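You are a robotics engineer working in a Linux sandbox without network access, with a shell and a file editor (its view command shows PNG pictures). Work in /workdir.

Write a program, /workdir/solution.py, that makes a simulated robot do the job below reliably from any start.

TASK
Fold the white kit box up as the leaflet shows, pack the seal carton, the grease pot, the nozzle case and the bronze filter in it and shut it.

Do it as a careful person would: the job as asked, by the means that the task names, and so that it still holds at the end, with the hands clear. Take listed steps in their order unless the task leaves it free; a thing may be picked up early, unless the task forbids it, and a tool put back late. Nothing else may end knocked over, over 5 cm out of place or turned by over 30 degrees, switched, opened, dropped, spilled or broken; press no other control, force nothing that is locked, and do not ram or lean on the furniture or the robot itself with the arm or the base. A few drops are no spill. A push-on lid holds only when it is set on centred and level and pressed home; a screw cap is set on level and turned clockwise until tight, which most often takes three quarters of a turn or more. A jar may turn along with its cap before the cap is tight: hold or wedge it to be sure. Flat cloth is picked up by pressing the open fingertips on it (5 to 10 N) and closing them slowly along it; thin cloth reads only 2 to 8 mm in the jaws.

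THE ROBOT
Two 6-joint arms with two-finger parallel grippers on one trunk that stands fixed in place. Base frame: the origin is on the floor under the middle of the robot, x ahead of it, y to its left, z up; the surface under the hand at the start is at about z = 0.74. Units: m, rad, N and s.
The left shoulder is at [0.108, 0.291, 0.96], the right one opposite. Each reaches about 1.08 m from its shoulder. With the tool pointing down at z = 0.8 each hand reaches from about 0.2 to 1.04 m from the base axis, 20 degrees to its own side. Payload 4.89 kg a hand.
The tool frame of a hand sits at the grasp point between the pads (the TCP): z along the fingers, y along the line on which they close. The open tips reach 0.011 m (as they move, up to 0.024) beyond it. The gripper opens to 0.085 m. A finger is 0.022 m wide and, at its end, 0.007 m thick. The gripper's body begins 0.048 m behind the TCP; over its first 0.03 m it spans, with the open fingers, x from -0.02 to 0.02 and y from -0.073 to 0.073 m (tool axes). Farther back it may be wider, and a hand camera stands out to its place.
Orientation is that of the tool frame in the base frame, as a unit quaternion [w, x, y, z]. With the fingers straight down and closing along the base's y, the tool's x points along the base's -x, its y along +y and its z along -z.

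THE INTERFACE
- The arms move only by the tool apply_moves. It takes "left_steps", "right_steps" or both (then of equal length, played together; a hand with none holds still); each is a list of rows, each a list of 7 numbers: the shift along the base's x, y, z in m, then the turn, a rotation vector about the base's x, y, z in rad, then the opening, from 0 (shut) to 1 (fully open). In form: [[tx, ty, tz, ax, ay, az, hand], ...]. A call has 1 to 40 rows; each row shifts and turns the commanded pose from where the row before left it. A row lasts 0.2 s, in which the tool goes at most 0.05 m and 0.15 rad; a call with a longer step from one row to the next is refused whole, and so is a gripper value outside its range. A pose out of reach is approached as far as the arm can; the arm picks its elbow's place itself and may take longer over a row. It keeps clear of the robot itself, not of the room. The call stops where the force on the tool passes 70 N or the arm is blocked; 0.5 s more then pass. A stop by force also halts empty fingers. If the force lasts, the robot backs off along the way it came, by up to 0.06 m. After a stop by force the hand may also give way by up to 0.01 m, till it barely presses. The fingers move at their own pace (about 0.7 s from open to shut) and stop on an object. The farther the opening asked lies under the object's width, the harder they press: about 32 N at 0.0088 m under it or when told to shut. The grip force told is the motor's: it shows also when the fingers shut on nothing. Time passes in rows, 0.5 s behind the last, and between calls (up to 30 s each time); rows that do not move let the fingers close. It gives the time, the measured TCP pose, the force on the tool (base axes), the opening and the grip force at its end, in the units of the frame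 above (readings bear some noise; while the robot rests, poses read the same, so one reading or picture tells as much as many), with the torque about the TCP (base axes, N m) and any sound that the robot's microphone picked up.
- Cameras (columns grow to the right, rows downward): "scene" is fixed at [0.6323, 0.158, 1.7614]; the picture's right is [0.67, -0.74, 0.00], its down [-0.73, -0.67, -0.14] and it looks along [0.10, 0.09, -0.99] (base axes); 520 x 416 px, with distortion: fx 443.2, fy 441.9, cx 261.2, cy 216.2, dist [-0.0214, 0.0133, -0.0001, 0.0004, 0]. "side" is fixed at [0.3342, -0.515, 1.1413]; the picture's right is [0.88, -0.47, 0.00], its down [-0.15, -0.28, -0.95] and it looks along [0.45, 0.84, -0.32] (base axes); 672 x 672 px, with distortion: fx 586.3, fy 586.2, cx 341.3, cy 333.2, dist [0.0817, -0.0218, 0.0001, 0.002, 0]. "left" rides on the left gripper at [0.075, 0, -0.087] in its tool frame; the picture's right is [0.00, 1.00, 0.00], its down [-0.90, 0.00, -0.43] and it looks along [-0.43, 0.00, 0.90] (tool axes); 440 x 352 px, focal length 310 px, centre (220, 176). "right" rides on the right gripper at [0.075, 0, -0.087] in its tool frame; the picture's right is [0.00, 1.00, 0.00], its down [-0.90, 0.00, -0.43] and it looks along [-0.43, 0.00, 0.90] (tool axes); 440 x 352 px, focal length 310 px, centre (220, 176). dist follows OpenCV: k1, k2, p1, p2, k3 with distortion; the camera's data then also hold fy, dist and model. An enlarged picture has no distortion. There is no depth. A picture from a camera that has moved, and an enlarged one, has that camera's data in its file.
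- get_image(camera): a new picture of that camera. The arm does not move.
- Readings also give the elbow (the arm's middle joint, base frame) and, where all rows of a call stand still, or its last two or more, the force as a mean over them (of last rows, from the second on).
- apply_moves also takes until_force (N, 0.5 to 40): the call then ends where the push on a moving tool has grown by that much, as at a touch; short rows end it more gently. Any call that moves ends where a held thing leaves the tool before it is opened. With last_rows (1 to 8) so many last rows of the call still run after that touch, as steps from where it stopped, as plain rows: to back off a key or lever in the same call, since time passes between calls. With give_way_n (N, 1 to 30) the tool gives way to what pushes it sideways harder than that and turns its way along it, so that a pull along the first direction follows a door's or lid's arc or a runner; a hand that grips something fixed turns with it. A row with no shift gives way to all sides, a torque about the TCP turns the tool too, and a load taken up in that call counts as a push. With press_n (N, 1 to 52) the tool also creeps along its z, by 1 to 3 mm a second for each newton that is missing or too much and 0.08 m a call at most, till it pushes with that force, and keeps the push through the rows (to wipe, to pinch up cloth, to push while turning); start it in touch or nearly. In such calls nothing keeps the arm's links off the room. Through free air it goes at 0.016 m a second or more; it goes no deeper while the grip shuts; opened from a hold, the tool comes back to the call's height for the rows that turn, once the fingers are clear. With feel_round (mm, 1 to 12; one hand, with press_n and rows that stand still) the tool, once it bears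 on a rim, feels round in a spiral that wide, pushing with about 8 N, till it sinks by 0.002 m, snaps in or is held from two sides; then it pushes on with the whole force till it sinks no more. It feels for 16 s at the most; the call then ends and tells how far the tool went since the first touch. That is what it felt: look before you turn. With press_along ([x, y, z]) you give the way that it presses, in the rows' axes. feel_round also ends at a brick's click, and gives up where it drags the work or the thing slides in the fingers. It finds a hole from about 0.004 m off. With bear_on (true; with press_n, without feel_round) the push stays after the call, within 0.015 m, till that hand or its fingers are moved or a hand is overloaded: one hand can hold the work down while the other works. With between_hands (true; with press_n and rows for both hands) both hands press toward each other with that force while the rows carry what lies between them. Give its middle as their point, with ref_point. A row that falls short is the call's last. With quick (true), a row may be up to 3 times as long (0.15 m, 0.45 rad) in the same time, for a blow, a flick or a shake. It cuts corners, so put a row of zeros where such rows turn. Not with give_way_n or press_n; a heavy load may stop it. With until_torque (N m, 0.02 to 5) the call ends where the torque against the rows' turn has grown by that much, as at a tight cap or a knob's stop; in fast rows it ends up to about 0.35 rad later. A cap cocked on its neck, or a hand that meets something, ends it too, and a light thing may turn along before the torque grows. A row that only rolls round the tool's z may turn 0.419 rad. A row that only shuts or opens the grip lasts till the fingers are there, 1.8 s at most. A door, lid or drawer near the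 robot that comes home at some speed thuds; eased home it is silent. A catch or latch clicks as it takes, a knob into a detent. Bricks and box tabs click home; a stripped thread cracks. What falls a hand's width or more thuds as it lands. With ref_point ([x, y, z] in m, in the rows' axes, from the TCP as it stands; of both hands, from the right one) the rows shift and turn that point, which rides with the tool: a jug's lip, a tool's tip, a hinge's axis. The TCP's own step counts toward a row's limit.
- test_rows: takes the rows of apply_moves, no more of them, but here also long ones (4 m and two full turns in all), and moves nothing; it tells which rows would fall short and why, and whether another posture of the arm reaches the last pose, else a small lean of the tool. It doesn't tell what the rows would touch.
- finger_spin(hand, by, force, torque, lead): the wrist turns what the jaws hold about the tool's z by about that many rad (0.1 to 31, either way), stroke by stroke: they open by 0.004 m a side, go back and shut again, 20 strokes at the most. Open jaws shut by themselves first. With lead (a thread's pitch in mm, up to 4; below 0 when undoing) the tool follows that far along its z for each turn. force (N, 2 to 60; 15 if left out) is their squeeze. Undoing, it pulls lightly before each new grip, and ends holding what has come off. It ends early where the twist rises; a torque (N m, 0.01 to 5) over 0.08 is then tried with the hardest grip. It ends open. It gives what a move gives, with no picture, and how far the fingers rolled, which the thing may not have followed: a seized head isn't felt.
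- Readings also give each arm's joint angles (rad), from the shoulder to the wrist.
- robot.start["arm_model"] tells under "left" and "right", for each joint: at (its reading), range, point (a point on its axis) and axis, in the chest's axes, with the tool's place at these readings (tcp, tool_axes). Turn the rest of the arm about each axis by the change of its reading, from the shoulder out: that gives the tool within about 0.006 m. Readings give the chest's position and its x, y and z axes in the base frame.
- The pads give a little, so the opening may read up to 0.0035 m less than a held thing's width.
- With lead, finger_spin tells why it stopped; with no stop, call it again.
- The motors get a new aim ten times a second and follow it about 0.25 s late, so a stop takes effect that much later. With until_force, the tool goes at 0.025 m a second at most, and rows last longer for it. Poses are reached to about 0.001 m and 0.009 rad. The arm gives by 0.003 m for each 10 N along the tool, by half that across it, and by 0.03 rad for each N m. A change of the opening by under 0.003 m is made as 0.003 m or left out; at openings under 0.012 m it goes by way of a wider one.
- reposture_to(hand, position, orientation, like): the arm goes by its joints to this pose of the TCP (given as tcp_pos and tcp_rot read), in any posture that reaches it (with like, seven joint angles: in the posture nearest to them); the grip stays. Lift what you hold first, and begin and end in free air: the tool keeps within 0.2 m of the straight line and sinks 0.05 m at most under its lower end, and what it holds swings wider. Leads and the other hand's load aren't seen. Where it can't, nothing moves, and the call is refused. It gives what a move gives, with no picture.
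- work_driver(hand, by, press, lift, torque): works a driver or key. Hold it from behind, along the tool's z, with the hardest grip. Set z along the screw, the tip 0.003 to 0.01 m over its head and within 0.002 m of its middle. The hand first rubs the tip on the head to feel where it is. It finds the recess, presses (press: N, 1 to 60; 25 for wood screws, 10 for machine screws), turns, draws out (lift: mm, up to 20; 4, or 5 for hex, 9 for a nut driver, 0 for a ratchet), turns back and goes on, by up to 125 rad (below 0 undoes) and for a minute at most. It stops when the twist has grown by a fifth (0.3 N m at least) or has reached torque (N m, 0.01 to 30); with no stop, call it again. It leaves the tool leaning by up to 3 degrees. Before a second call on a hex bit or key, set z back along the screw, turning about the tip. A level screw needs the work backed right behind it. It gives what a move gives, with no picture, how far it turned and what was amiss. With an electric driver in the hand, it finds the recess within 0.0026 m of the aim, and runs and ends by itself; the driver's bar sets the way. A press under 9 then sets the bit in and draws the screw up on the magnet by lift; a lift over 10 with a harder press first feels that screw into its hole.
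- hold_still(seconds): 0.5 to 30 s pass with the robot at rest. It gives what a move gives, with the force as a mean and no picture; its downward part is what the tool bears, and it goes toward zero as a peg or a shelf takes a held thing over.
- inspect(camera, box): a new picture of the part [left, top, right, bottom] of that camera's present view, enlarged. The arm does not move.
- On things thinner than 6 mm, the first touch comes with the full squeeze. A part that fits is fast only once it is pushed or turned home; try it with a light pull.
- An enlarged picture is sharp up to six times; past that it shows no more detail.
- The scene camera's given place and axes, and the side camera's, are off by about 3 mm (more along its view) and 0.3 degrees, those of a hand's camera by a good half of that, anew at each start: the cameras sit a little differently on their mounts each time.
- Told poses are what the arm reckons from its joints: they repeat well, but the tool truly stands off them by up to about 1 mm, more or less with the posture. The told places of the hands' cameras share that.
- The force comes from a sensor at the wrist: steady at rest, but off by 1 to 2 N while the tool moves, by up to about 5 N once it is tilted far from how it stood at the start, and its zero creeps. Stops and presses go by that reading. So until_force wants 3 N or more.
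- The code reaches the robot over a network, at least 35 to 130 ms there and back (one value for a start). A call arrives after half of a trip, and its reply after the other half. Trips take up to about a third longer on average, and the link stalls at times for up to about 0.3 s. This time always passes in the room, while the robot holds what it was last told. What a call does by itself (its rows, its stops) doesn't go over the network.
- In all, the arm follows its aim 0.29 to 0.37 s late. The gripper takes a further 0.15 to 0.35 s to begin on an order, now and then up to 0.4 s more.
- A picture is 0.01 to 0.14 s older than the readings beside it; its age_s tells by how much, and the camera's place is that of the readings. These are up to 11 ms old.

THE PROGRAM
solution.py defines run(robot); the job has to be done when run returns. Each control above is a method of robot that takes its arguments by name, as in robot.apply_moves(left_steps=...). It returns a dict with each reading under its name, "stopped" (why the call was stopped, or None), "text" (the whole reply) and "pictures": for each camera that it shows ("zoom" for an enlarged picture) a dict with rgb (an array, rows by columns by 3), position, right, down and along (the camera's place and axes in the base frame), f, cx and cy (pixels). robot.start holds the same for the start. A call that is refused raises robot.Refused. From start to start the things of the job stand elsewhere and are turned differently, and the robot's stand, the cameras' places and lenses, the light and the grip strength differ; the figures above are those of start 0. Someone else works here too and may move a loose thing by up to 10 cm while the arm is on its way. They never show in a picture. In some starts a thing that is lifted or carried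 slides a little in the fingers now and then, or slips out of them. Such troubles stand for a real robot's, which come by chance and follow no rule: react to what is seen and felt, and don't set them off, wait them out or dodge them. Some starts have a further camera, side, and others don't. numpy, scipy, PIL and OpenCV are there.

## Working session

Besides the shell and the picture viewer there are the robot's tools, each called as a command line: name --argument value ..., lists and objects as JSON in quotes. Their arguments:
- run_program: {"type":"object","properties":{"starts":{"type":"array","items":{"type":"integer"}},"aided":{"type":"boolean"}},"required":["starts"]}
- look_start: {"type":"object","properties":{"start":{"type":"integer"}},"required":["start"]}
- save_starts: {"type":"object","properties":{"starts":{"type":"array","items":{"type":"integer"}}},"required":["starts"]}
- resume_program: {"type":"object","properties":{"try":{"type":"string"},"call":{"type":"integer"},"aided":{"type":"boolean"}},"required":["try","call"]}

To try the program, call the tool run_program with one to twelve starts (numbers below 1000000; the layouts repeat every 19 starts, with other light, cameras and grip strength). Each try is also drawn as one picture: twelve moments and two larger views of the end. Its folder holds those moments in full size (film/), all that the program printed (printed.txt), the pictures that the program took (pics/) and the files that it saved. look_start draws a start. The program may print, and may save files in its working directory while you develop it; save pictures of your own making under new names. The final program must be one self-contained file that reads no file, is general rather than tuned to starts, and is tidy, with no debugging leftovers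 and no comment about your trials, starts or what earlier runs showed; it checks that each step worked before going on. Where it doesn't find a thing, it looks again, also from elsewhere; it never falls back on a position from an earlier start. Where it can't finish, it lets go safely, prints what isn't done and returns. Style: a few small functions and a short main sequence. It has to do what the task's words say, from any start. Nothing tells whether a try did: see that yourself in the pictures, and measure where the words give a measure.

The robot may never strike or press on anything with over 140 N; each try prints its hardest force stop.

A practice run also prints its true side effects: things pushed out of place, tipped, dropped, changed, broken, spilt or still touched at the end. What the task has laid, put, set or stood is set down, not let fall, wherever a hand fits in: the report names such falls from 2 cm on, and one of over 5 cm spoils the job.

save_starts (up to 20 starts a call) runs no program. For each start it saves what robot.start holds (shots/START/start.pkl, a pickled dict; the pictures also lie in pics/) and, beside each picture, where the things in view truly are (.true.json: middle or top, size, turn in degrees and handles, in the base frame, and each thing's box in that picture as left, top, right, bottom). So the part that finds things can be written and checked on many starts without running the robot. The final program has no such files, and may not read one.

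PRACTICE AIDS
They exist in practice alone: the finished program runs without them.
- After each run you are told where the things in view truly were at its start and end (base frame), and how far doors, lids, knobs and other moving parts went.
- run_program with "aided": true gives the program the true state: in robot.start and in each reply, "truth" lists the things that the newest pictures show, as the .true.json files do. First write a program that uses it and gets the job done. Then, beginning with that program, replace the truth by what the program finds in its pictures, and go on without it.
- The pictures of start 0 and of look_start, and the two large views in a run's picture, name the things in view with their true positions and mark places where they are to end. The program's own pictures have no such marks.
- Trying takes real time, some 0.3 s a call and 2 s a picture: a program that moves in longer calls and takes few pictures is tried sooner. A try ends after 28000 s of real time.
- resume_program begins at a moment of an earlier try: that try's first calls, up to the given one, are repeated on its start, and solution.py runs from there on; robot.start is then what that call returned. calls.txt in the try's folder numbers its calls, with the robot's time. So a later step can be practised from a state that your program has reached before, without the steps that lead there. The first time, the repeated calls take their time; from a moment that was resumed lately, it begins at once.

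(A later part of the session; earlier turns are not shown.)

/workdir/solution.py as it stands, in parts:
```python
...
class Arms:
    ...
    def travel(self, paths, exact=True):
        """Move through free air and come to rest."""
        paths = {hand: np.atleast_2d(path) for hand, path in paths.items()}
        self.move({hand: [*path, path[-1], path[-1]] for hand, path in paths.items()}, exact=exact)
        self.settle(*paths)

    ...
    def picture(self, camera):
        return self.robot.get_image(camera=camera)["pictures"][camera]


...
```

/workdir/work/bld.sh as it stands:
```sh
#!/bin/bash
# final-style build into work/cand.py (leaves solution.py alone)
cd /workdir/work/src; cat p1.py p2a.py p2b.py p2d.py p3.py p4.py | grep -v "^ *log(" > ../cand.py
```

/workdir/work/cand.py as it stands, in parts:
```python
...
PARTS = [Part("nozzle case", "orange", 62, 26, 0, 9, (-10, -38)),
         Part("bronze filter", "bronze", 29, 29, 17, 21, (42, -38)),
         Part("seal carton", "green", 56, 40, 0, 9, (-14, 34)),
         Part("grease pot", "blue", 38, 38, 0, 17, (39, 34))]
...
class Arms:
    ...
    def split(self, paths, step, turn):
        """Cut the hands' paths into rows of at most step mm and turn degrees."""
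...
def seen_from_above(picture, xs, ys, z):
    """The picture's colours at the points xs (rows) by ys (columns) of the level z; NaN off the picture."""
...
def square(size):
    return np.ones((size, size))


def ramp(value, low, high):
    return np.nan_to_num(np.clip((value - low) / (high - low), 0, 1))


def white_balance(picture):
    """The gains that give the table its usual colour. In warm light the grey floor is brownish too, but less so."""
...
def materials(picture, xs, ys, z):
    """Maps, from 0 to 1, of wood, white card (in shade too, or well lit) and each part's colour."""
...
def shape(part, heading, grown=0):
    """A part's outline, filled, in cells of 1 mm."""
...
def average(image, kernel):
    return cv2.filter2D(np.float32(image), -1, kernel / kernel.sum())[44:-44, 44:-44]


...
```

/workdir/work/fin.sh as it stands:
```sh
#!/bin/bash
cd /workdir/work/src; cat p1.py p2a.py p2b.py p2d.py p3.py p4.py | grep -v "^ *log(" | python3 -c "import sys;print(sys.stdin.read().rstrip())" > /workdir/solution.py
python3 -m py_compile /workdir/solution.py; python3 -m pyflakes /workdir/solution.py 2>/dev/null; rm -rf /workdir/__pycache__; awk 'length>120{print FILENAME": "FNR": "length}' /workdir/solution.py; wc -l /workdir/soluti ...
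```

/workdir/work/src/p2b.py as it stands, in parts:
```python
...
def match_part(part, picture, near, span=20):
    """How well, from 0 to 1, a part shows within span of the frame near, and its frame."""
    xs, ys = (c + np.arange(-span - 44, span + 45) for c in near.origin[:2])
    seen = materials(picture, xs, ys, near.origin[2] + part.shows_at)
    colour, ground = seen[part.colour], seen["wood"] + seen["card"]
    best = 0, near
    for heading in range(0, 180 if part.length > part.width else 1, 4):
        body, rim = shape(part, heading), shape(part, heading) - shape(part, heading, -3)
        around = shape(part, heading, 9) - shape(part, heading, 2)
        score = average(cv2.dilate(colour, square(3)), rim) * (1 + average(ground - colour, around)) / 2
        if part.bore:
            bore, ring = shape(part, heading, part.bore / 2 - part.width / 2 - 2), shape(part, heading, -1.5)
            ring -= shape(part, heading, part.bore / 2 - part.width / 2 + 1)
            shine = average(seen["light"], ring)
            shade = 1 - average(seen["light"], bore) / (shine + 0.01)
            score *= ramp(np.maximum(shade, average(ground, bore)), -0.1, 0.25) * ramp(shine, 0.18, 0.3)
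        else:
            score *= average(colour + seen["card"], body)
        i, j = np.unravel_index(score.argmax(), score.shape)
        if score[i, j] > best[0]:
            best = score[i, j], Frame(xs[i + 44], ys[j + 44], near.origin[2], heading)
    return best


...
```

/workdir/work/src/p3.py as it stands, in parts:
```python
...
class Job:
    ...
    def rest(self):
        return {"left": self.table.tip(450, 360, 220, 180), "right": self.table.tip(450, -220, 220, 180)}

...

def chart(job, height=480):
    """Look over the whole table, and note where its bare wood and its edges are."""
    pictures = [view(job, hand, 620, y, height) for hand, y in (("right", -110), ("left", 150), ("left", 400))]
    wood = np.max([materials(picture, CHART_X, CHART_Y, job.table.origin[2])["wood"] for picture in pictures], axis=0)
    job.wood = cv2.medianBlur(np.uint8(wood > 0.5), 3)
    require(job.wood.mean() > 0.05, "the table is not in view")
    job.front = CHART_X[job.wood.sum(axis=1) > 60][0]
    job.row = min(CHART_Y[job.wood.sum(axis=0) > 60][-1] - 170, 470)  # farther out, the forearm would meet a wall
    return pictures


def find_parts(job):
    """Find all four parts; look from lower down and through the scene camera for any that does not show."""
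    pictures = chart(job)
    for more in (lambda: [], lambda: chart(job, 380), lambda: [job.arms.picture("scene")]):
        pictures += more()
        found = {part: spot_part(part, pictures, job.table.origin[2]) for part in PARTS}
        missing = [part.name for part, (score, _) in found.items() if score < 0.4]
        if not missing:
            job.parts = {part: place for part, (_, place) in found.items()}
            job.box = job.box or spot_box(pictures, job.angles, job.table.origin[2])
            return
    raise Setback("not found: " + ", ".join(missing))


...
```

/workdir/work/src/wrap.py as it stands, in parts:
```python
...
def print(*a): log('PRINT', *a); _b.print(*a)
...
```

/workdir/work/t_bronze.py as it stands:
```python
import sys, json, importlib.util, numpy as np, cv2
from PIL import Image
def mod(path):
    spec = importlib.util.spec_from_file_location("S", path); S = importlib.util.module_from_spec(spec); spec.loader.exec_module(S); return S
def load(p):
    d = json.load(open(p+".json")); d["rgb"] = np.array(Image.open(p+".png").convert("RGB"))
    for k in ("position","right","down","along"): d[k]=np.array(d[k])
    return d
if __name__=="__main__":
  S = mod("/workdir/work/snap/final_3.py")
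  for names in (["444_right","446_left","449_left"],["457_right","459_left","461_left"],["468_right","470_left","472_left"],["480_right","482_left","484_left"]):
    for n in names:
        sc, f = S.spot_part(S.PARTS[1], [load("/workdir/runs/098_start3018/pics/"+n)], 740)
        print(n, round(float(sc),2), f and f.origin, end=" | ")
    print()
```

View /workdir/work/v.png

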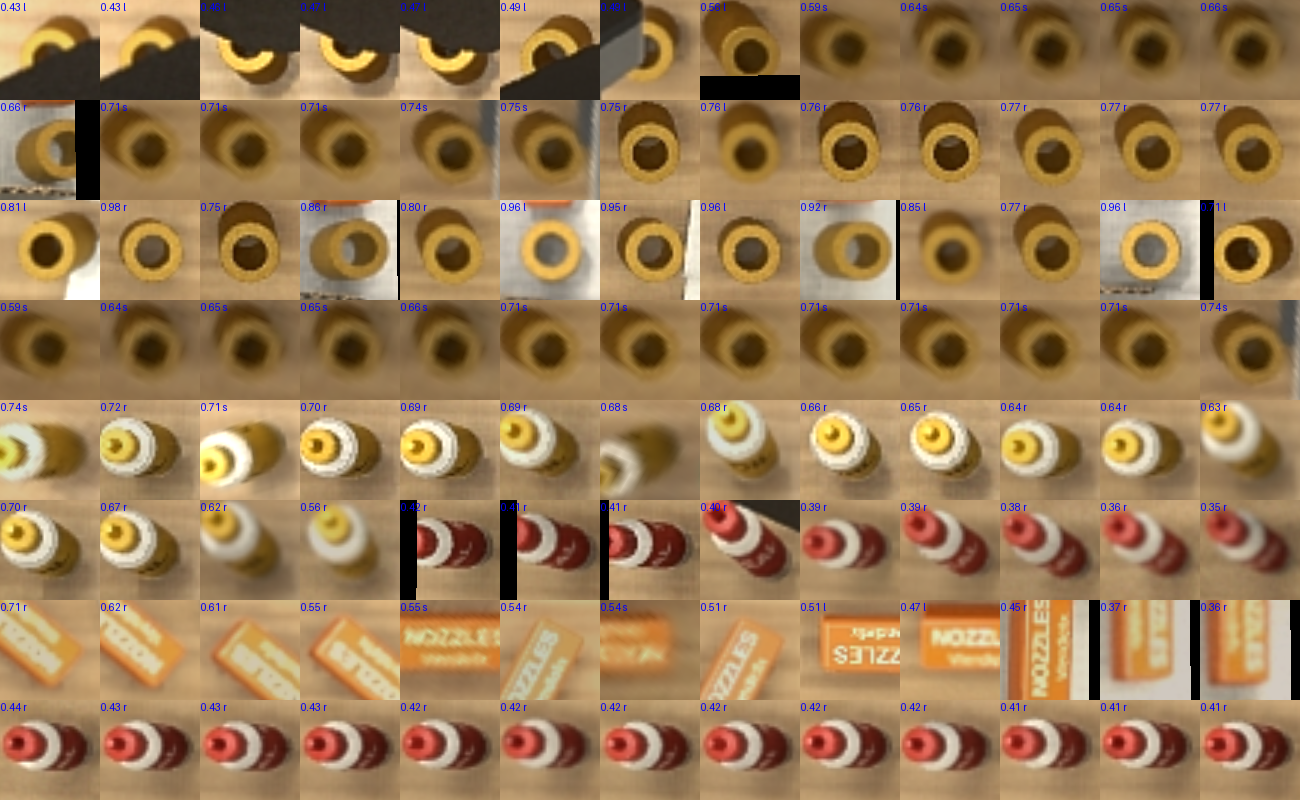

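```bash
cd /workdir/work; cat > t_feat.py <<'EOF'
import pickle, numpy as np, cv2, collections
from t_bronze import mod
S = mod("cand.py")
ALL = pickle.load(open("set.pkl","rb"))
D = [d for d in ALL if "carry" not in d[2].split("<")[0]]
R=[r for r in pickle.load(open("cands.pkl","rb")) if r[1]==1]
C=[]
for r in R:
    if 8<=r[4]<25: continue
    xs,ys=(c+np.arange(-54,55) for c in r[3])
    seen={k:np.float16(v) for k,v in S.materials(D[r[0]][4],xs,ys,761).items()}
    C.append((("true" if r[4]<8 else r[5])+(" scene" if D[r[0]][3]=="scene" else ""),seen,r))
for run,n,who,k,p,T in ALL:
    if who.startswith("carry") and "bronze filter" in T:
        c=np.array(T["bronze filter"]["centre"])*1000
        tip=np.array(p["position"])*1000
        if np.linalg.norm(tip[:2]-c[:2])<190:
            xs,ys=(v+np.arange(-54,55) for v in c[:2])
            C.append(("true close",{k:np.float16(v) for k,v in S.materials(p,xs,ys,761).items()},(run,n)))
pickle.dump(C,open("feat.pkl","wb")); print(len(C))
EOF
python3 t_feat.py; cat > t_sc.py <<'EOF'
import pickle, numpy as np, cv2, collections
from t_bronze import mod
S = mod("cand.py"); shape,average,ramp,square=S.shape,S.average,S.ramp,S.square
part=S.PARTS[1]; C=pickle.load(open("feat.pkl","rb"))
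rim=shape(part,0)-shape(part,0,-3); around=shape(part,0,9)-shape(part,0,2)
bore=shape(part,0,part.bore/2-part.width/2-2); ring=shape(part,0,-1.5)-shape(part,0,part.bore/2-part.width/2+1)
F=collections.defaultdict(list)
for lab,seen,r in C:
    seen={k:np.float32(v) for k,v in seen.items()}
    colour,ground=seen["bronze"],seen["wood"]+seen["card"]
    base=average(cv2.dilate(colour,square(3)),rim)*(1+average(ground-colour,around))/2
    shine=average(seen["light"],ring); shade=1-average(seen["light"],bore)/(shine+.01)
    old=base*ramp(np.maximum(shade,average(ground,bore)),-.1,.25)*ramp(shine,.18,.3)
    rc,rw,ro=(average(seen[k],ring) for k in ("bronze","white","orange"))
    sd=np.sqrt(np.maximum(average(seen["light"]**2,ring)-shine**2,0))/(shine+.01)
    i=np.unravel_index(old.argmax(),old.shape)
    a=old*ramp(rc,.5,.85)
    b=old*ramp(rc,.5,.85)*ramp(-(rw+ro),-.2,-.05)
    c=old*ramp(rc,.6,.9)*ramp(-sd,-.25,-.12)
    d=b*ramp(np.maximum(shade,average(ground,bore)),.1,.4)
    F[lab].append((old.max(),a.max(),b.max(),c.max(),d.max(),rc[i],rw[i],ro[i],sd[i],shade[i],average(ground,bore)[i]))
for lab,v in sorted(F.items()):
    v=np.array(v); q=[2,10,50] if lab.startswith("true") else [50,90,100]
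    print(lab,len(v)); print("   "," | ".join(n+" "+" ".join("%.2f"%x for x in np.percentile(v[:,j],q)) for j,n in enumerate("old a b c d".split())))
    print("   "," | ".join(n+" "+" ".join("%.2f"%x for x in np.percentile(v[:,j+5],[5,50,95])) for j,n in enumerate("rc rw ro sd shade gb".split())))
EOF
python3 t_sc.py
```

```text
1481
bronze filter 17
    old 0.28 0.31 0.32 | a 0.00 0.00 0.12 | b 0.00 0.00 0.12 | c 0.00 0.00 0.00 | d 0.00 0.00 0.06
    rc 0.25 0.31 0.38 | rw 0.00 0.63 0.68 | ro -0.00 0.00 0.00 | sd 0.24 0.31 0.33 | shade -0.12 0.16 0.31 | gb 0.38 0.74 0.96
nozzle case 27
    old 0.34 0.58 0.71 | a 0.00 0.00 0.17 | b 0.00 0.00 0.08 | c 0.00 0.00 0.00 | d 0.00 0.00 0.08
    rc 0.14 0.28 0.48 | rw 0.01 0.05 0.40 | ro 0.01 0.22 0.51 | sd 0.09 0.14 0.19 | shade -0.16 -0.03 0.11 | gb 0.25 0.65 0.94
nozzle case scene 2
    old 0.54 0.55 0.55 | a 0.21 0.27 0.28 | b 0.08 0.08 0.08 | c 0.08 0.14 0.15 | d 0.07 0.07 0.07
    rc 0.54 0.56 0.57 | rw -0.00 -0.00 -0.00 | ro 0.12 0.23 0.34 | sd 0.10 0.12 0.14 | shade -0.12 -0.07 -0.02 | gb 0.40 0.44 0.49
other 677
    old 0.34 0.60 0.70 | a 0.00 0.20 0.42 | b 0.00 0.01 0.11 | c 0.00 0.00 0.00 | d 0.00 0.01 0.11
    rc 0.09 0.39 0.66 | rw 0.01 0.14 0.22 | ro -0.00 0.00 0.27 | sd 0.26 0.47 0.70 | shade -0.30 0.11 0.80 | gb -0.00 0.41 0.94
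other scene 21
    old 0.26 0.35 0.43 | a 0.00 0.00 0.00 | b 0.00 0.00 0.00 | c 0.00 0.00 0.00 | d 0.00 0.00 0.00
    rc 0.12 0.22 0.33 | rw 0.03 0.10 0.26 | ro -0.00 0.00 0.39 | sd 0.32 0.49 0.62 | shade -0.11 0.26 0.78 | gb 0.00 0.27 0.87
red sealant bottle 68
    old 0.41 0.43 0.44 | a 0.00 0.00 0.00 | b 0.00 0.00 0.00 | c 0.00 0.00 0.00 | d 0.00 0.00 0.00
    rc 0.38 0.42 0.43 | rw 0.14 0.15 0.16 | ro 0.13 0.20 0.26 | sd 0.39 0.41 0.48 | shade -0.30 -0.25 -0.09 | gb 0.55 0.66 0.71
red sealant bottle scene 13
    old 0.31 0.38 0.39 | a 0.00 0.00 0.00 | b 0.00 0.00 0.00 | c 0.00 0.00 0.00 | d 0.00 0.00 0.00
    rc 0.30 0.35 0.36 | rw 0.05 0.06 0.24 | ro 0.17 0.31 0.32 | sd 0.36 0.39 0.44 | shade -0.28 -0.20 0.06 | gb 0.30 0.39 0.42
true 307
    old 0.50 0.77 0.90 | a 0.27 0.77 0.90 | b 0.27 0.77 0.90 | c 0.04 0.75 0.87 | d 0.25 0.77 0.89
    rc 0.99 1.00 1.00 | rw -0.00 0.00 0.00 | ro -0.00 0.00 0.00 | sd 0.03 0.14 0.27 | shade -0.10 0.47 0.69 | gb 0.00 0.30 0.75
true close 98
    old 0.00 0.72 0.85 | a 0.00 0.72 0.85 | b 0.00 0.72 0.85 | c 0.00 0.46 0.83 | d 0.00 0.71 0.85
    rc 0.10 1.00 1.00 | rw -0.00 0.00 0.00 | ro -0.00 0.00 0.00 | sd 0.06 0.17 0.37 | shade 0.21 0.53 0.74 | gb -0.00 0.12 0.40
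true scene 24
    old 0.61 0.65 0.73 | a 0.61 0.65 0.73 | b 0.61 0.65 0.73 | c 0.61 0.65 0.72 | d 0.61 0.65 0.73
    rc 1.00 1.00 1.00 | rw -0.00 0.00 0.00 | ro -0.00 0.00 0.00 | sd 0.06 0.08 0.23 | shade 0.41 0.58 0.66 | gb 0.00 0.00 0.36
yellow oil bottle 206
    old 0.61 0.69 0.73 | a 0.22 0.42 0.46 | b 0.00 0.01 0.10 | c 0.00 0.00 0.00 | d 0.00 0.01 0.08
    rc 0.43 0.61 0.71 | rw 0.19 0.21 0.28 | ro -0.00 0.00 0.00 | sd 0.32 0.41 0.48 | shade -0.35 -0.25 -0.06 | gb 0.53 0.71 0.93
yellow oil bottle scene 21
    old 0.71 0.72 0.74 | a 0.36 0.42 0.43 | b 0.06 0.18 0.18 | c 0.00 0.00 0.00 | d 0.04 0.13 0.14
    rc 0.65 0.67 0.72 | rw 0.15 0.20 0.26 | ro -0.00 0.00 0.00 | sd 0.39 0.46 0.50 | shade -0.20 0.09 0.33 | gb 0.03 0.30 0.53
```

```bash
cd /workdir/work; python3 - <<'EOF'
s=open("src/p2b.py").read()
old="""            shine = average(seen["light"], ring)
            shade = 1 - average(seen["light"], bore) / (shine + 0.01)
            score *= ramp(np.maximum(shade, average(ground, bore)), -0.1, 0.25) * ramp(shine, 0.18, 0.3)
"""
new="""            shine = average(seen["light"], ring)
            shade = 1 - average(seen["light"], bore) / (shine + 0.01)
            score *= ramp(np.maximum(shade, average(ground, bore)), -0.1, 0.25) * ramp(shine, 0.18, 0.3)
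            score *= ramp(average(colour - seen["white"], ring), 0.65, 0.9)  # the oil bottle has a white collar
"""
assert old in s
open("src/p2b.py","w").write(s.replace(old,new))
EOF
./bld.sh; timeout 570 python3 t_cand.py 1 1
```

```text
bronze filter hand true 607 [0.71 0.76 0.78 0.84 0.91 0.99]
bronze filter scene true 45 [0.37 0.64 0.65 0.71 0.75 0.89]
    false nozzle case 1 [0.23 0.23 0.23]
```

```bash
cd /workdir/work; cp cands.pkl cands_b.pkl; timeout 575 python3 t_cand.py 023 1
```

```text
nozzle case hand true 694 [0.24 0.4  0.47 0.64 0.74 0.91]
    false nozzle case 42 [0.28 0.36 0.41]
    false other 56 [0.16 0.16 0.17]
nozzle case scene true 48 [0.26 0.28 0.29 0.51 0.76 0.89]
    false red sealant bottle 29 [0.27 0.31 0.32]
    false other 8 [0.28 0.28 0.28]
seal carton hand true 646 [0.34 0.46 0.54 0.72 0.96 1.  ]
    false other 5 [0.15 0.15 0.15]
    false seal carton 5 [0.17 0.23 0.27]
seal carton scene true 44 [0.35 0.42 0.42 0.87 0.93 0.98]
    false other 25 [0.16 0.2  0.42]
grease pot hand true 534 [0.17 0.29 0.44 0.93 0.96 0.98]
    false other 658 [0.22 0.25 0.3 ]
    false blue flush bottle 529 [0.26 0.32 0.36]
grease pot scene true 40 [0.19 0.19 0.2  0.84 0.88 0.95]
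    false blue flush bottle 24 [0.2  0.24 0.26]
    false other 146 [0.29 0.39 0.43]
```

```bash
cd /workdir/work; cat > t_best.py <<'EOF'
import pickle, numpy as np, collections
D = [d for d in pickle.load(open("set.pkl","rb")) if "carry" not in d[2].split("<")[0]]
R=pickle.load(open("cands.pkl","rb"))+pickle.load(open("cands_b.pkl","rb"))
by=collections.defaultdict(list)
for r in R: by[r[0],r[1]].append(r)
charts=[i for i,d in enumerate(D) if d[3]=="right" and "find_parts" in d[2]]
print(len(charts))
for pi in range(4):
    best=[]
    for i in charts:
        c=[r for j in (i,i+1,i+2) for r in by[j,pi]]
        b=max(c,key=lambda r:r[2],default=None)
        best.append((b[2] if b else 0,b[4] if b else -1,D[i][0],D[i][1]))
    best.sort()
    print(pi,np.percentile([b[0] for b in best],[0,1,5,25,50]).round(2),"err",np.percentile([b[1] for b in best],[50,95,100]).round(1),[(round(b[0],2),round(b[1]),b[2],b[3]) for b in best[:6]])
EOF
python3 t_best.py
```

```text
346
0 [0.4  0.45 0.59 0.74 0.8 ] err [2.2 4.5 7.6] [(0.4, 4, '097_start2008', 427), (0.4, 3, '097_start2008', 455), (0.42, 4, '097_start2008', 449), (0.45, 4, '097_start2007', 388), (0.45, 3, '097_start2008', 411), (0.45, 1, '067_start34', 504)]
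1 [0.63 0.75 0.76 0.86 0.95] err [2.2 5.  6.7] [(0.63, 6, '099_start3018', 2), (0.75, 2, '097_start2014', 355), (0.75, 2, '097_start2014', 343), (0.75, 2, '097_start2014', 53), (0.75, 2, '097_start2014', 371), (0.75, 4, '059_start19', 355)]
2 [0.69 0.82 0.87 0.96 0.99] err [2.2 5.1 7. ] [(0.69, 7, '064_start20', 22), (0.8, 1, '057_start22', 405), (0.81, 2, '067_start28', 480), (0.82, 2, '067_start28', 456), (0.82, 2, '067_start23', 424), (0.83, 3, '097_start2016', 402)]
3 [0.18 0.78 0.91 0.96 0.97] err [  2.2   4.5 690.1] [(0.18, 690, '062_start32', 26), (0.22, 690, '062_start32', 20), (0.75, 2, '097_start2017', 413), (0.78, 1, '057_start22', 405), (0.78, 2, '097_start2007', 420), (0.8, 2, '067_start31', 426)]
```

```bash
cd /workdir/work; cat > t_noz.py <<'EOF'
import pickle, numpy as np, collections
from t_bronze import mod
from PIL import Image, ImageDraw
S = mod("cand.py")
D = [d for d in pickle.load(open("set.pkl","rb")) if "carry" not in d[2].split("<")[0]]
R=[r for r in pickle.load(open("cands.pkl","rb")) if r[1]==0 and r[4]<8]
by=collections.defaultdict(list)
for r in R: by[r[0]].append(r)
charts=[i for i,d in enumerate(D) if d[3]=="right" and "find_parts" in d[2]]
best=sorted((max([r for j in (i,i+1,i+2) for r in by[j]],key=lambda r:r[2]) for i in charts),key=lambda r:r[2])
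rows=[[],[],[]]
for r in best[:40:4]:
    xs,ys=(c+np.arange(-43,43,.66) for c in r[3]); p=D[r[0]][4]
    raw=np.nan_to_num(S.seen_from_above(p,xs,ys,749)); m=S.materials(p,xs,ys,749)
    im=Image.fromarray(np.uint8(np.clip(raw,0,255))); ImageDraw.Draw(im).text((1,1),"%.2f %s"%(r[2],D[r[0]][0][-6:]),fill=(0,0,255)); rows[0].append(np.array(im))
    rows[1].append(np.uint8(255*np.dstack([m["orange"],m["bronze"],m["card"]])))
    rows[2].append(np.uint8(255*np.dstack([m["wood"],m["white"],m["white"]])))
    c=raw[55:75,55:75].reshape(-1,3); print(r[2],c[np.argsort(c[:,2])[40]], S.white_balance(p))
Image.fromarray(np.vstack([np.hstack(r) for r in rows])).save("v.png")
EOF
python3 t_noz.py
```

```text
0.39749959111213684 [244.13672 220.53906 158.02344] [0.94527364 0.94512194 0.96428573]
0.4509366452693939 [247.59766 214.13281 154.13672] [0.959596   0.95679015 0.972973  ]
0.509082019329071 [249.51562 221.44531 170.72656] [0.9405941  0.8959538  0.87096775]
0.5503473877906799 [239.88281 202.25781 155.45898] [1.0160428  0.9748428  0.94736844]
0.5573806762695312 [243.73828 206.12305 149.67578] [0.9223301 0.9748428 0.9908257]
0.6058850884437561 [238.30371 178.14746 107.73828] [0.9359606 0.8908046 0.864    ]
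0.6229255199432373 [177.5      75.8125   15.46875] [1.0326087 1.1071428 1.1368421]
0.6361411809921265 [231.63867 155.89062  99.86133] [1.0215054  1.0064934  0.96428573]
0.6453937292098999 [246.73633 190.5039  131.83398] [0.9947644 1.0544218 1.069307 ]
0.6544293761253357 [251.10352 252.375   251.33398] [1.005291  1.0472972 1.08     ]
```

View /workdir/work/v.png

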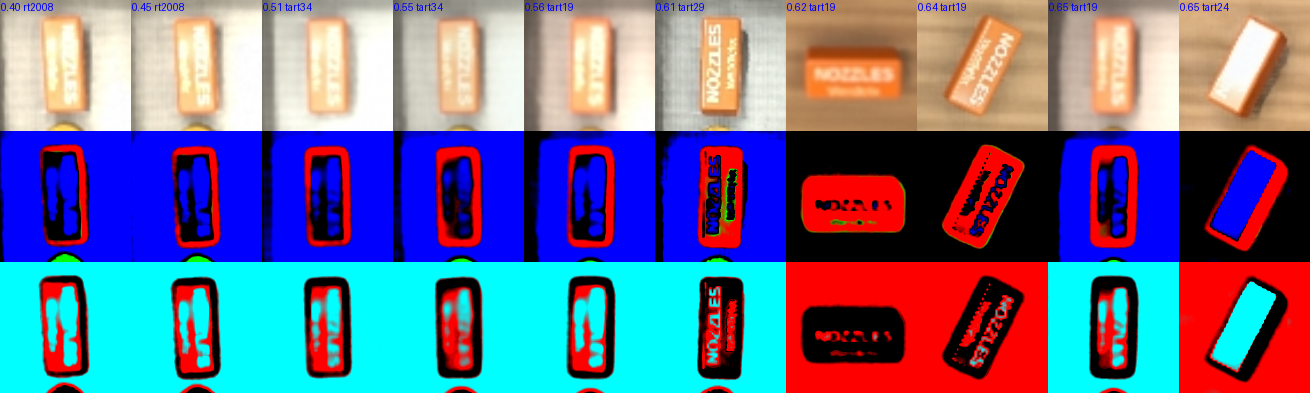

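```bash
cd /workdir/work; python3 - <<'EOF'
s=open("src/p2b.py").read()
old="""            score *= average(colour + seen["card"], body)
"""
new="""            score *= average(np.maximum(colour + seen["card"], ramp(seen["light"], 0.48, 0.58)), body)  # labels glare
"""
assert old in s
open("src/p2b.py","w").write(s.replace(old,new))
EOF
./bld.sh; timeout 575 python3 t_cand.py 023 1; python3 t_best.py
```

```text
nozzle case hand true 713 [0.38 0.52 0.6  0.77 0.89 0.96]
    false nozzle case 42 [0.28 0.36 0.41]
    false other 60 [0.16 0.16 0.17]
nozzle case scene true 47 [0.29 0.34 0.37 0.54 0.78 0.89]
    false red sealant bottle 29 [0.32 0.34 0.36]
    false other 8 [0.29 0.29 0.29]
seal carton hand true 645 [0.35 0.46 0.55 0.74 0.96 1.  ]
    false other 62 [0.18 0.21 0.22]
    false green primer bottle 40 [0.18 0.23 0.24]
    false seal carton 5 [0.17 0.23 0.27]
seal carton scene true 44 [0.35 0.42 0.42 0.87 0.93 0.98]
    false green primer bottle 18 [0.21 0.23 0.28]
    false other 26 [0.16 0.21 0.42]
grease pot hand true 534 [0.17 0.29 0.44 0.93 0.96 0.98]
    false other 663 [0.22 0.25 0.32]
    false blue flush bottle 617 [0.25 0.34 0.39]
    false grease pot 2 [0.16 0.16 0.16]
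grease pot scene true 40 [0.19 0.19 0.2  0.84 0.88 0.95]
    false blue flush bottle 24 [0.21 0.25 0.26]
    false other 146 [0.29 0.39 0.43]
346
0 [0.6  0.68 0.76 0.9  0.93] err [2.2 4.5 7.6] [(0.6, 3, '097_start2007', 388), (0.6, 6, '097_start2008', 379), (0.61, 4, '097_start2008', 427), (0.67, 3, '097_start2008', 455), (0.68, 4, '064_start24', 25), (0.68, 4, '064_start24', 39)]
1 [0.63 0.75 0.76 0.86 0.95] err [2.2 5.  6.7] [(0.63, 6, '099_start3018', 2), (0.75, 2, '097_start2014', 355), (0.75, 2, '097_start2014', 343), (0.75, 2, '097_start2014', 53), (0.75, 2, '097_start2014', 371), (0.75, 4, '059_start19', 355)]
2 [0.69 0.82 0.87 0.96 0.99] err [2.2 5.1 7. ] [(0.69, 7, '064_start20', 22), (0.8, 1, '057_start22', 405), (0.81, 2, '067_start28', 480), (0.82, 2, '067_start28', 456), (0.82, 2, '067_start23', 424), (0.83, 3, '097_start2016', 402)]
3 [0.18 0.78 0.91 0.96 0.97] err [  2.2   4.5 690.1] [(0.18, 690, '062_start32', 26), (0.22, 690, '062_start32', 20), (0.75, 2, '097_start2017', 413), (0.78, 1, '057_start22', 405), (0.78, 2, '097_start2007', 420), (0.8, 2, '067_start31', 426)]
```

```bash
cd /workdir/work; python3 - <<'EOF'
import pickle, numpy as np
from PIL import Image
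D = [d for d in pickle.load(open("set.pkl","rb")) if d[0]=="062_start32" and d[1]<45]
for d in D: print(d[1],d[2],d[3],d[5].get("grease pot",{}).get("centre"))
ims=[d[4]["rgb"][:352,:440] for d in D if 20<=d[1]<33][:6]
Image.fromarray(np.vstack([np.hstack(ims[:3]),np.hstack(ims[3:6])])).save("v.png")
EOF
grep -n '"scene"' src/p*.py
```

```text
2 view<chart<feel_table right [0.901, 0.353, 0.75]
4 view<chart<feel_table left [0.901, 0.353, 0.75]
6 view<chart<feel_table left [0.901, 0.353, 0.75]
11 view<chart<find_parts right [0.901, 0.353, 0.75]
13 view<chart<find_parts left [0.901, 0.353, 0.75]
15 view<chart<find_parts left [0.901, 0.353, 0.75]
17 carry<set_a_part_aside<achieve left [0.955, 0.341, 0.75]
20 view<chart<find_parts right [0.986, 0.335, 0.75]
22 view<chart<find_parts left [0.986, 0.335, 0.75]
24 view<chart<find_parts left [0.986, 0.335, 0.75]
26 view<chart<find_parts right [0.986, 0.335, 0.75]
28 view<chart<find_parts left [0.986, 0.335, 0.75]
30 view<chart<find_parts left [0.986, 0.335, 0.75]
31 find_parts<parts_aside<achieve scene [0.986, 0.335, 0.75]
33 carry<set_a_part_aside<achieve left [0.986, 0.335, 0.75]
41 view<chart<find_parts right [0.596, 0.404, 0.75]
43 view<chart<find_parts left [0.596, 0.404, 0.75]
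src/p3.py:49:    for more in (lambda: [], lambda: chart(job, 380), lambda: [job.arms.picture("scene")]):
src/p3.py:71:        job.box = spot_box(chart(job) + [job.arms.picture("scene")], job.angles, job.table.origin[2])
```

View /workdir/work/v.png

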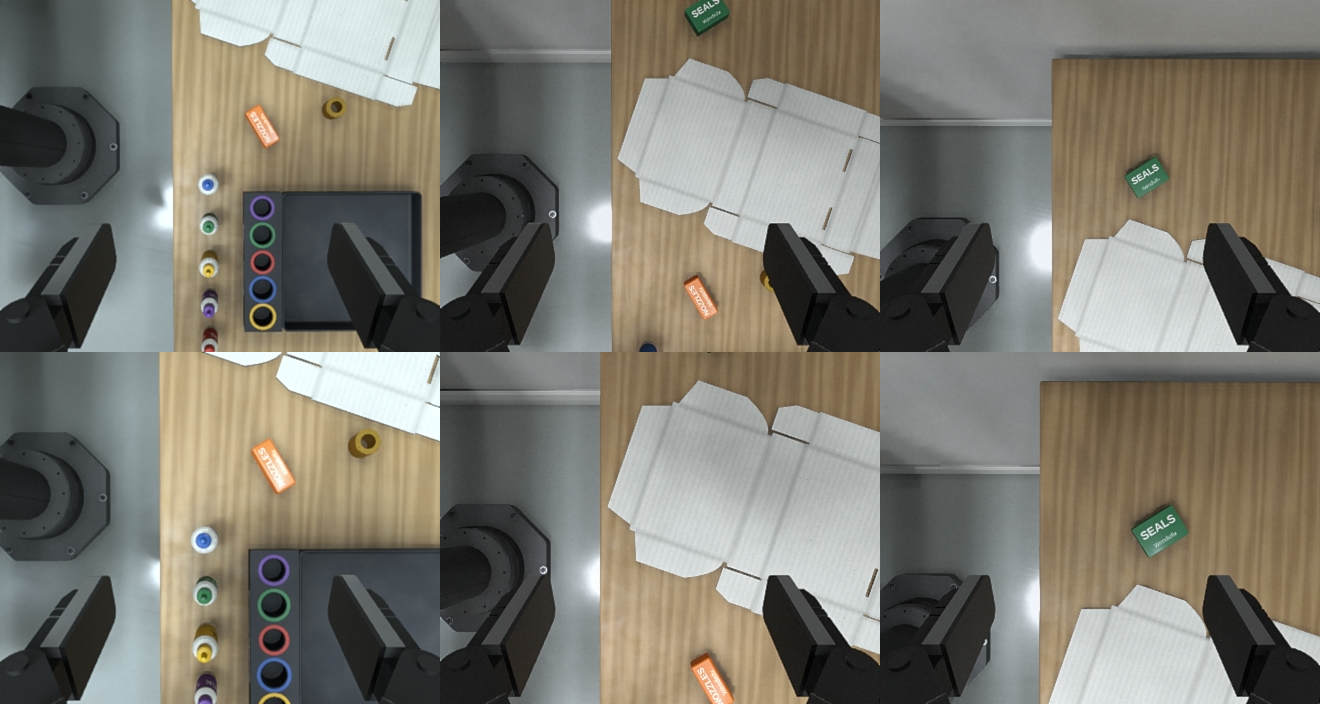

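```bash
cd /workdir/work; python3 - <<'EOF'
s=open("src/p3.py").read()
s=s.replace('''lambda: chart(job, 380), lambda: [job.arms.picture("scene")]):''','''lambda: chart(job, 380), lambda: [overview(job)]):''')
s=s.replace('''chart(job) + [job.arms.picture("scene")]''','''chart(job) + [overview(job)]''')
s=s.replace('''def chart(job, height=480):''','''def overview(job):
    """The scene camera's picture, with the hands out of its way."""
    job.arms.travel(job.rest())
    return job.arms.picture("scene")


def chart(job, height=480):''')
assert "if score < 0.4]" in s
s=s.replace("if score < 0.4]","if score < 0.5]")
open("src/p3.py","w").write(s)
EOF
./fin.sh; diff snap/final_3.py ../solution.py; cp ../solution.py snap/final_4.py; rm -rf snap/src_f4; cp -r src snap/src_f4; python3 -c "print([(n,n%19) for n in range(4009,4029)])"
```

```text
1048 /workdir/solution.py
215,219c215,216
< def materials(picture, xs, ys, z):
<     """Maps, from 0 to 1, of wood, white card (in shade too, or well lit) and each part's colour.
< 
<     The wood sets the white balance.
<     """
---
> def white_balance(picture):
>     """The gains that give the table its usual colour. In warm light the grey floor is brownish too, but less so."""
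221,223c218,227
<     pixels = pixels[(pixels[:, 2] < 0.78 * pixels[:, 0]) & (pixels.mean(axis=1) > 50)]
<     gain = WOOD / np.median(pixels, axis=0) if len(pixels) else 1
<     r, g, b = np.moveaxis(seen_from_above(picture, xs, ys, z) * gain + 4, 2, 0)
---
>     brown = pixels[(pixels[:, 2] < 0.78 * pixels[:, 0]) & (pixels.mean(axis=1) > 50)]
>     if not len(brown):
>         return 1
>     blueness = brown[:, 2] / brown[:, 0]
>     return WOOD / np.median(brown[blueness <= 1.15 * np.percentile(blueness, 25)], axis=0)
> 
> 
> def materials(picture, xs, ys, z):
>     """Maps, from 0 to 1, of wood, white card (in shade too, or well lit) and each part's colour."""
>     r, g, b = np.moveaxis(seen_from_above(picture, xs, ys, z) * white_balance(picture) + 4, 2, 0)
264a269
>             score *= ramp(average(colour - seen["white"], ring), 0.65, 0.9)  # the oil bottle has a white collar
266c271
<             score *= average(colour + seen["card"], body)
---
>             score *= average(np.maximum(colour + seen["card"], ramp(seen["light"], 0.48, 0.58)), body)  # labels glare
478a484,489
> def overview(job):
>     """The scene camera's picture, with the hands out of its way."""
>     job.arms.travel(job.rest())
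>     return job.arms.picture("scene")
> 
> 
493c504
<     for more in (lambda: [], lambda: chart(job, 380), lambda: [job.arms.picture("scene")]):
---
>     for more in (lambda: [], lambda: chart(job, 380), lambda: [overview(job)]):
496c507
<         missing = [part.name for part, (score, _) in found.items() if score < 0.4]
---
>         missing = [part.name for part, (score, _) in found.items() if score < 0.5]
515c526
<         job.box = spot_box(chart(job) + [job.arms.picture("scene")], job.angles, job.table.origin[2])
---
>         job.box = spot_box(chart(job) + [overview(job)], job.angles, job.table.origin[2])
[(4009, 0), (4010, 1), (4011, 2), (4012, 3), (4013, 4), (4014, 5), (4015, 6), (4016, 7), (4017, 8), (4018, 9), (4019, 10), (4020, 11), (4021, 12), (4022, 13), (4023, 14), (4024, 15), (4025, 16), (4026, 17), (4027, 18), (4028, 0)]
```

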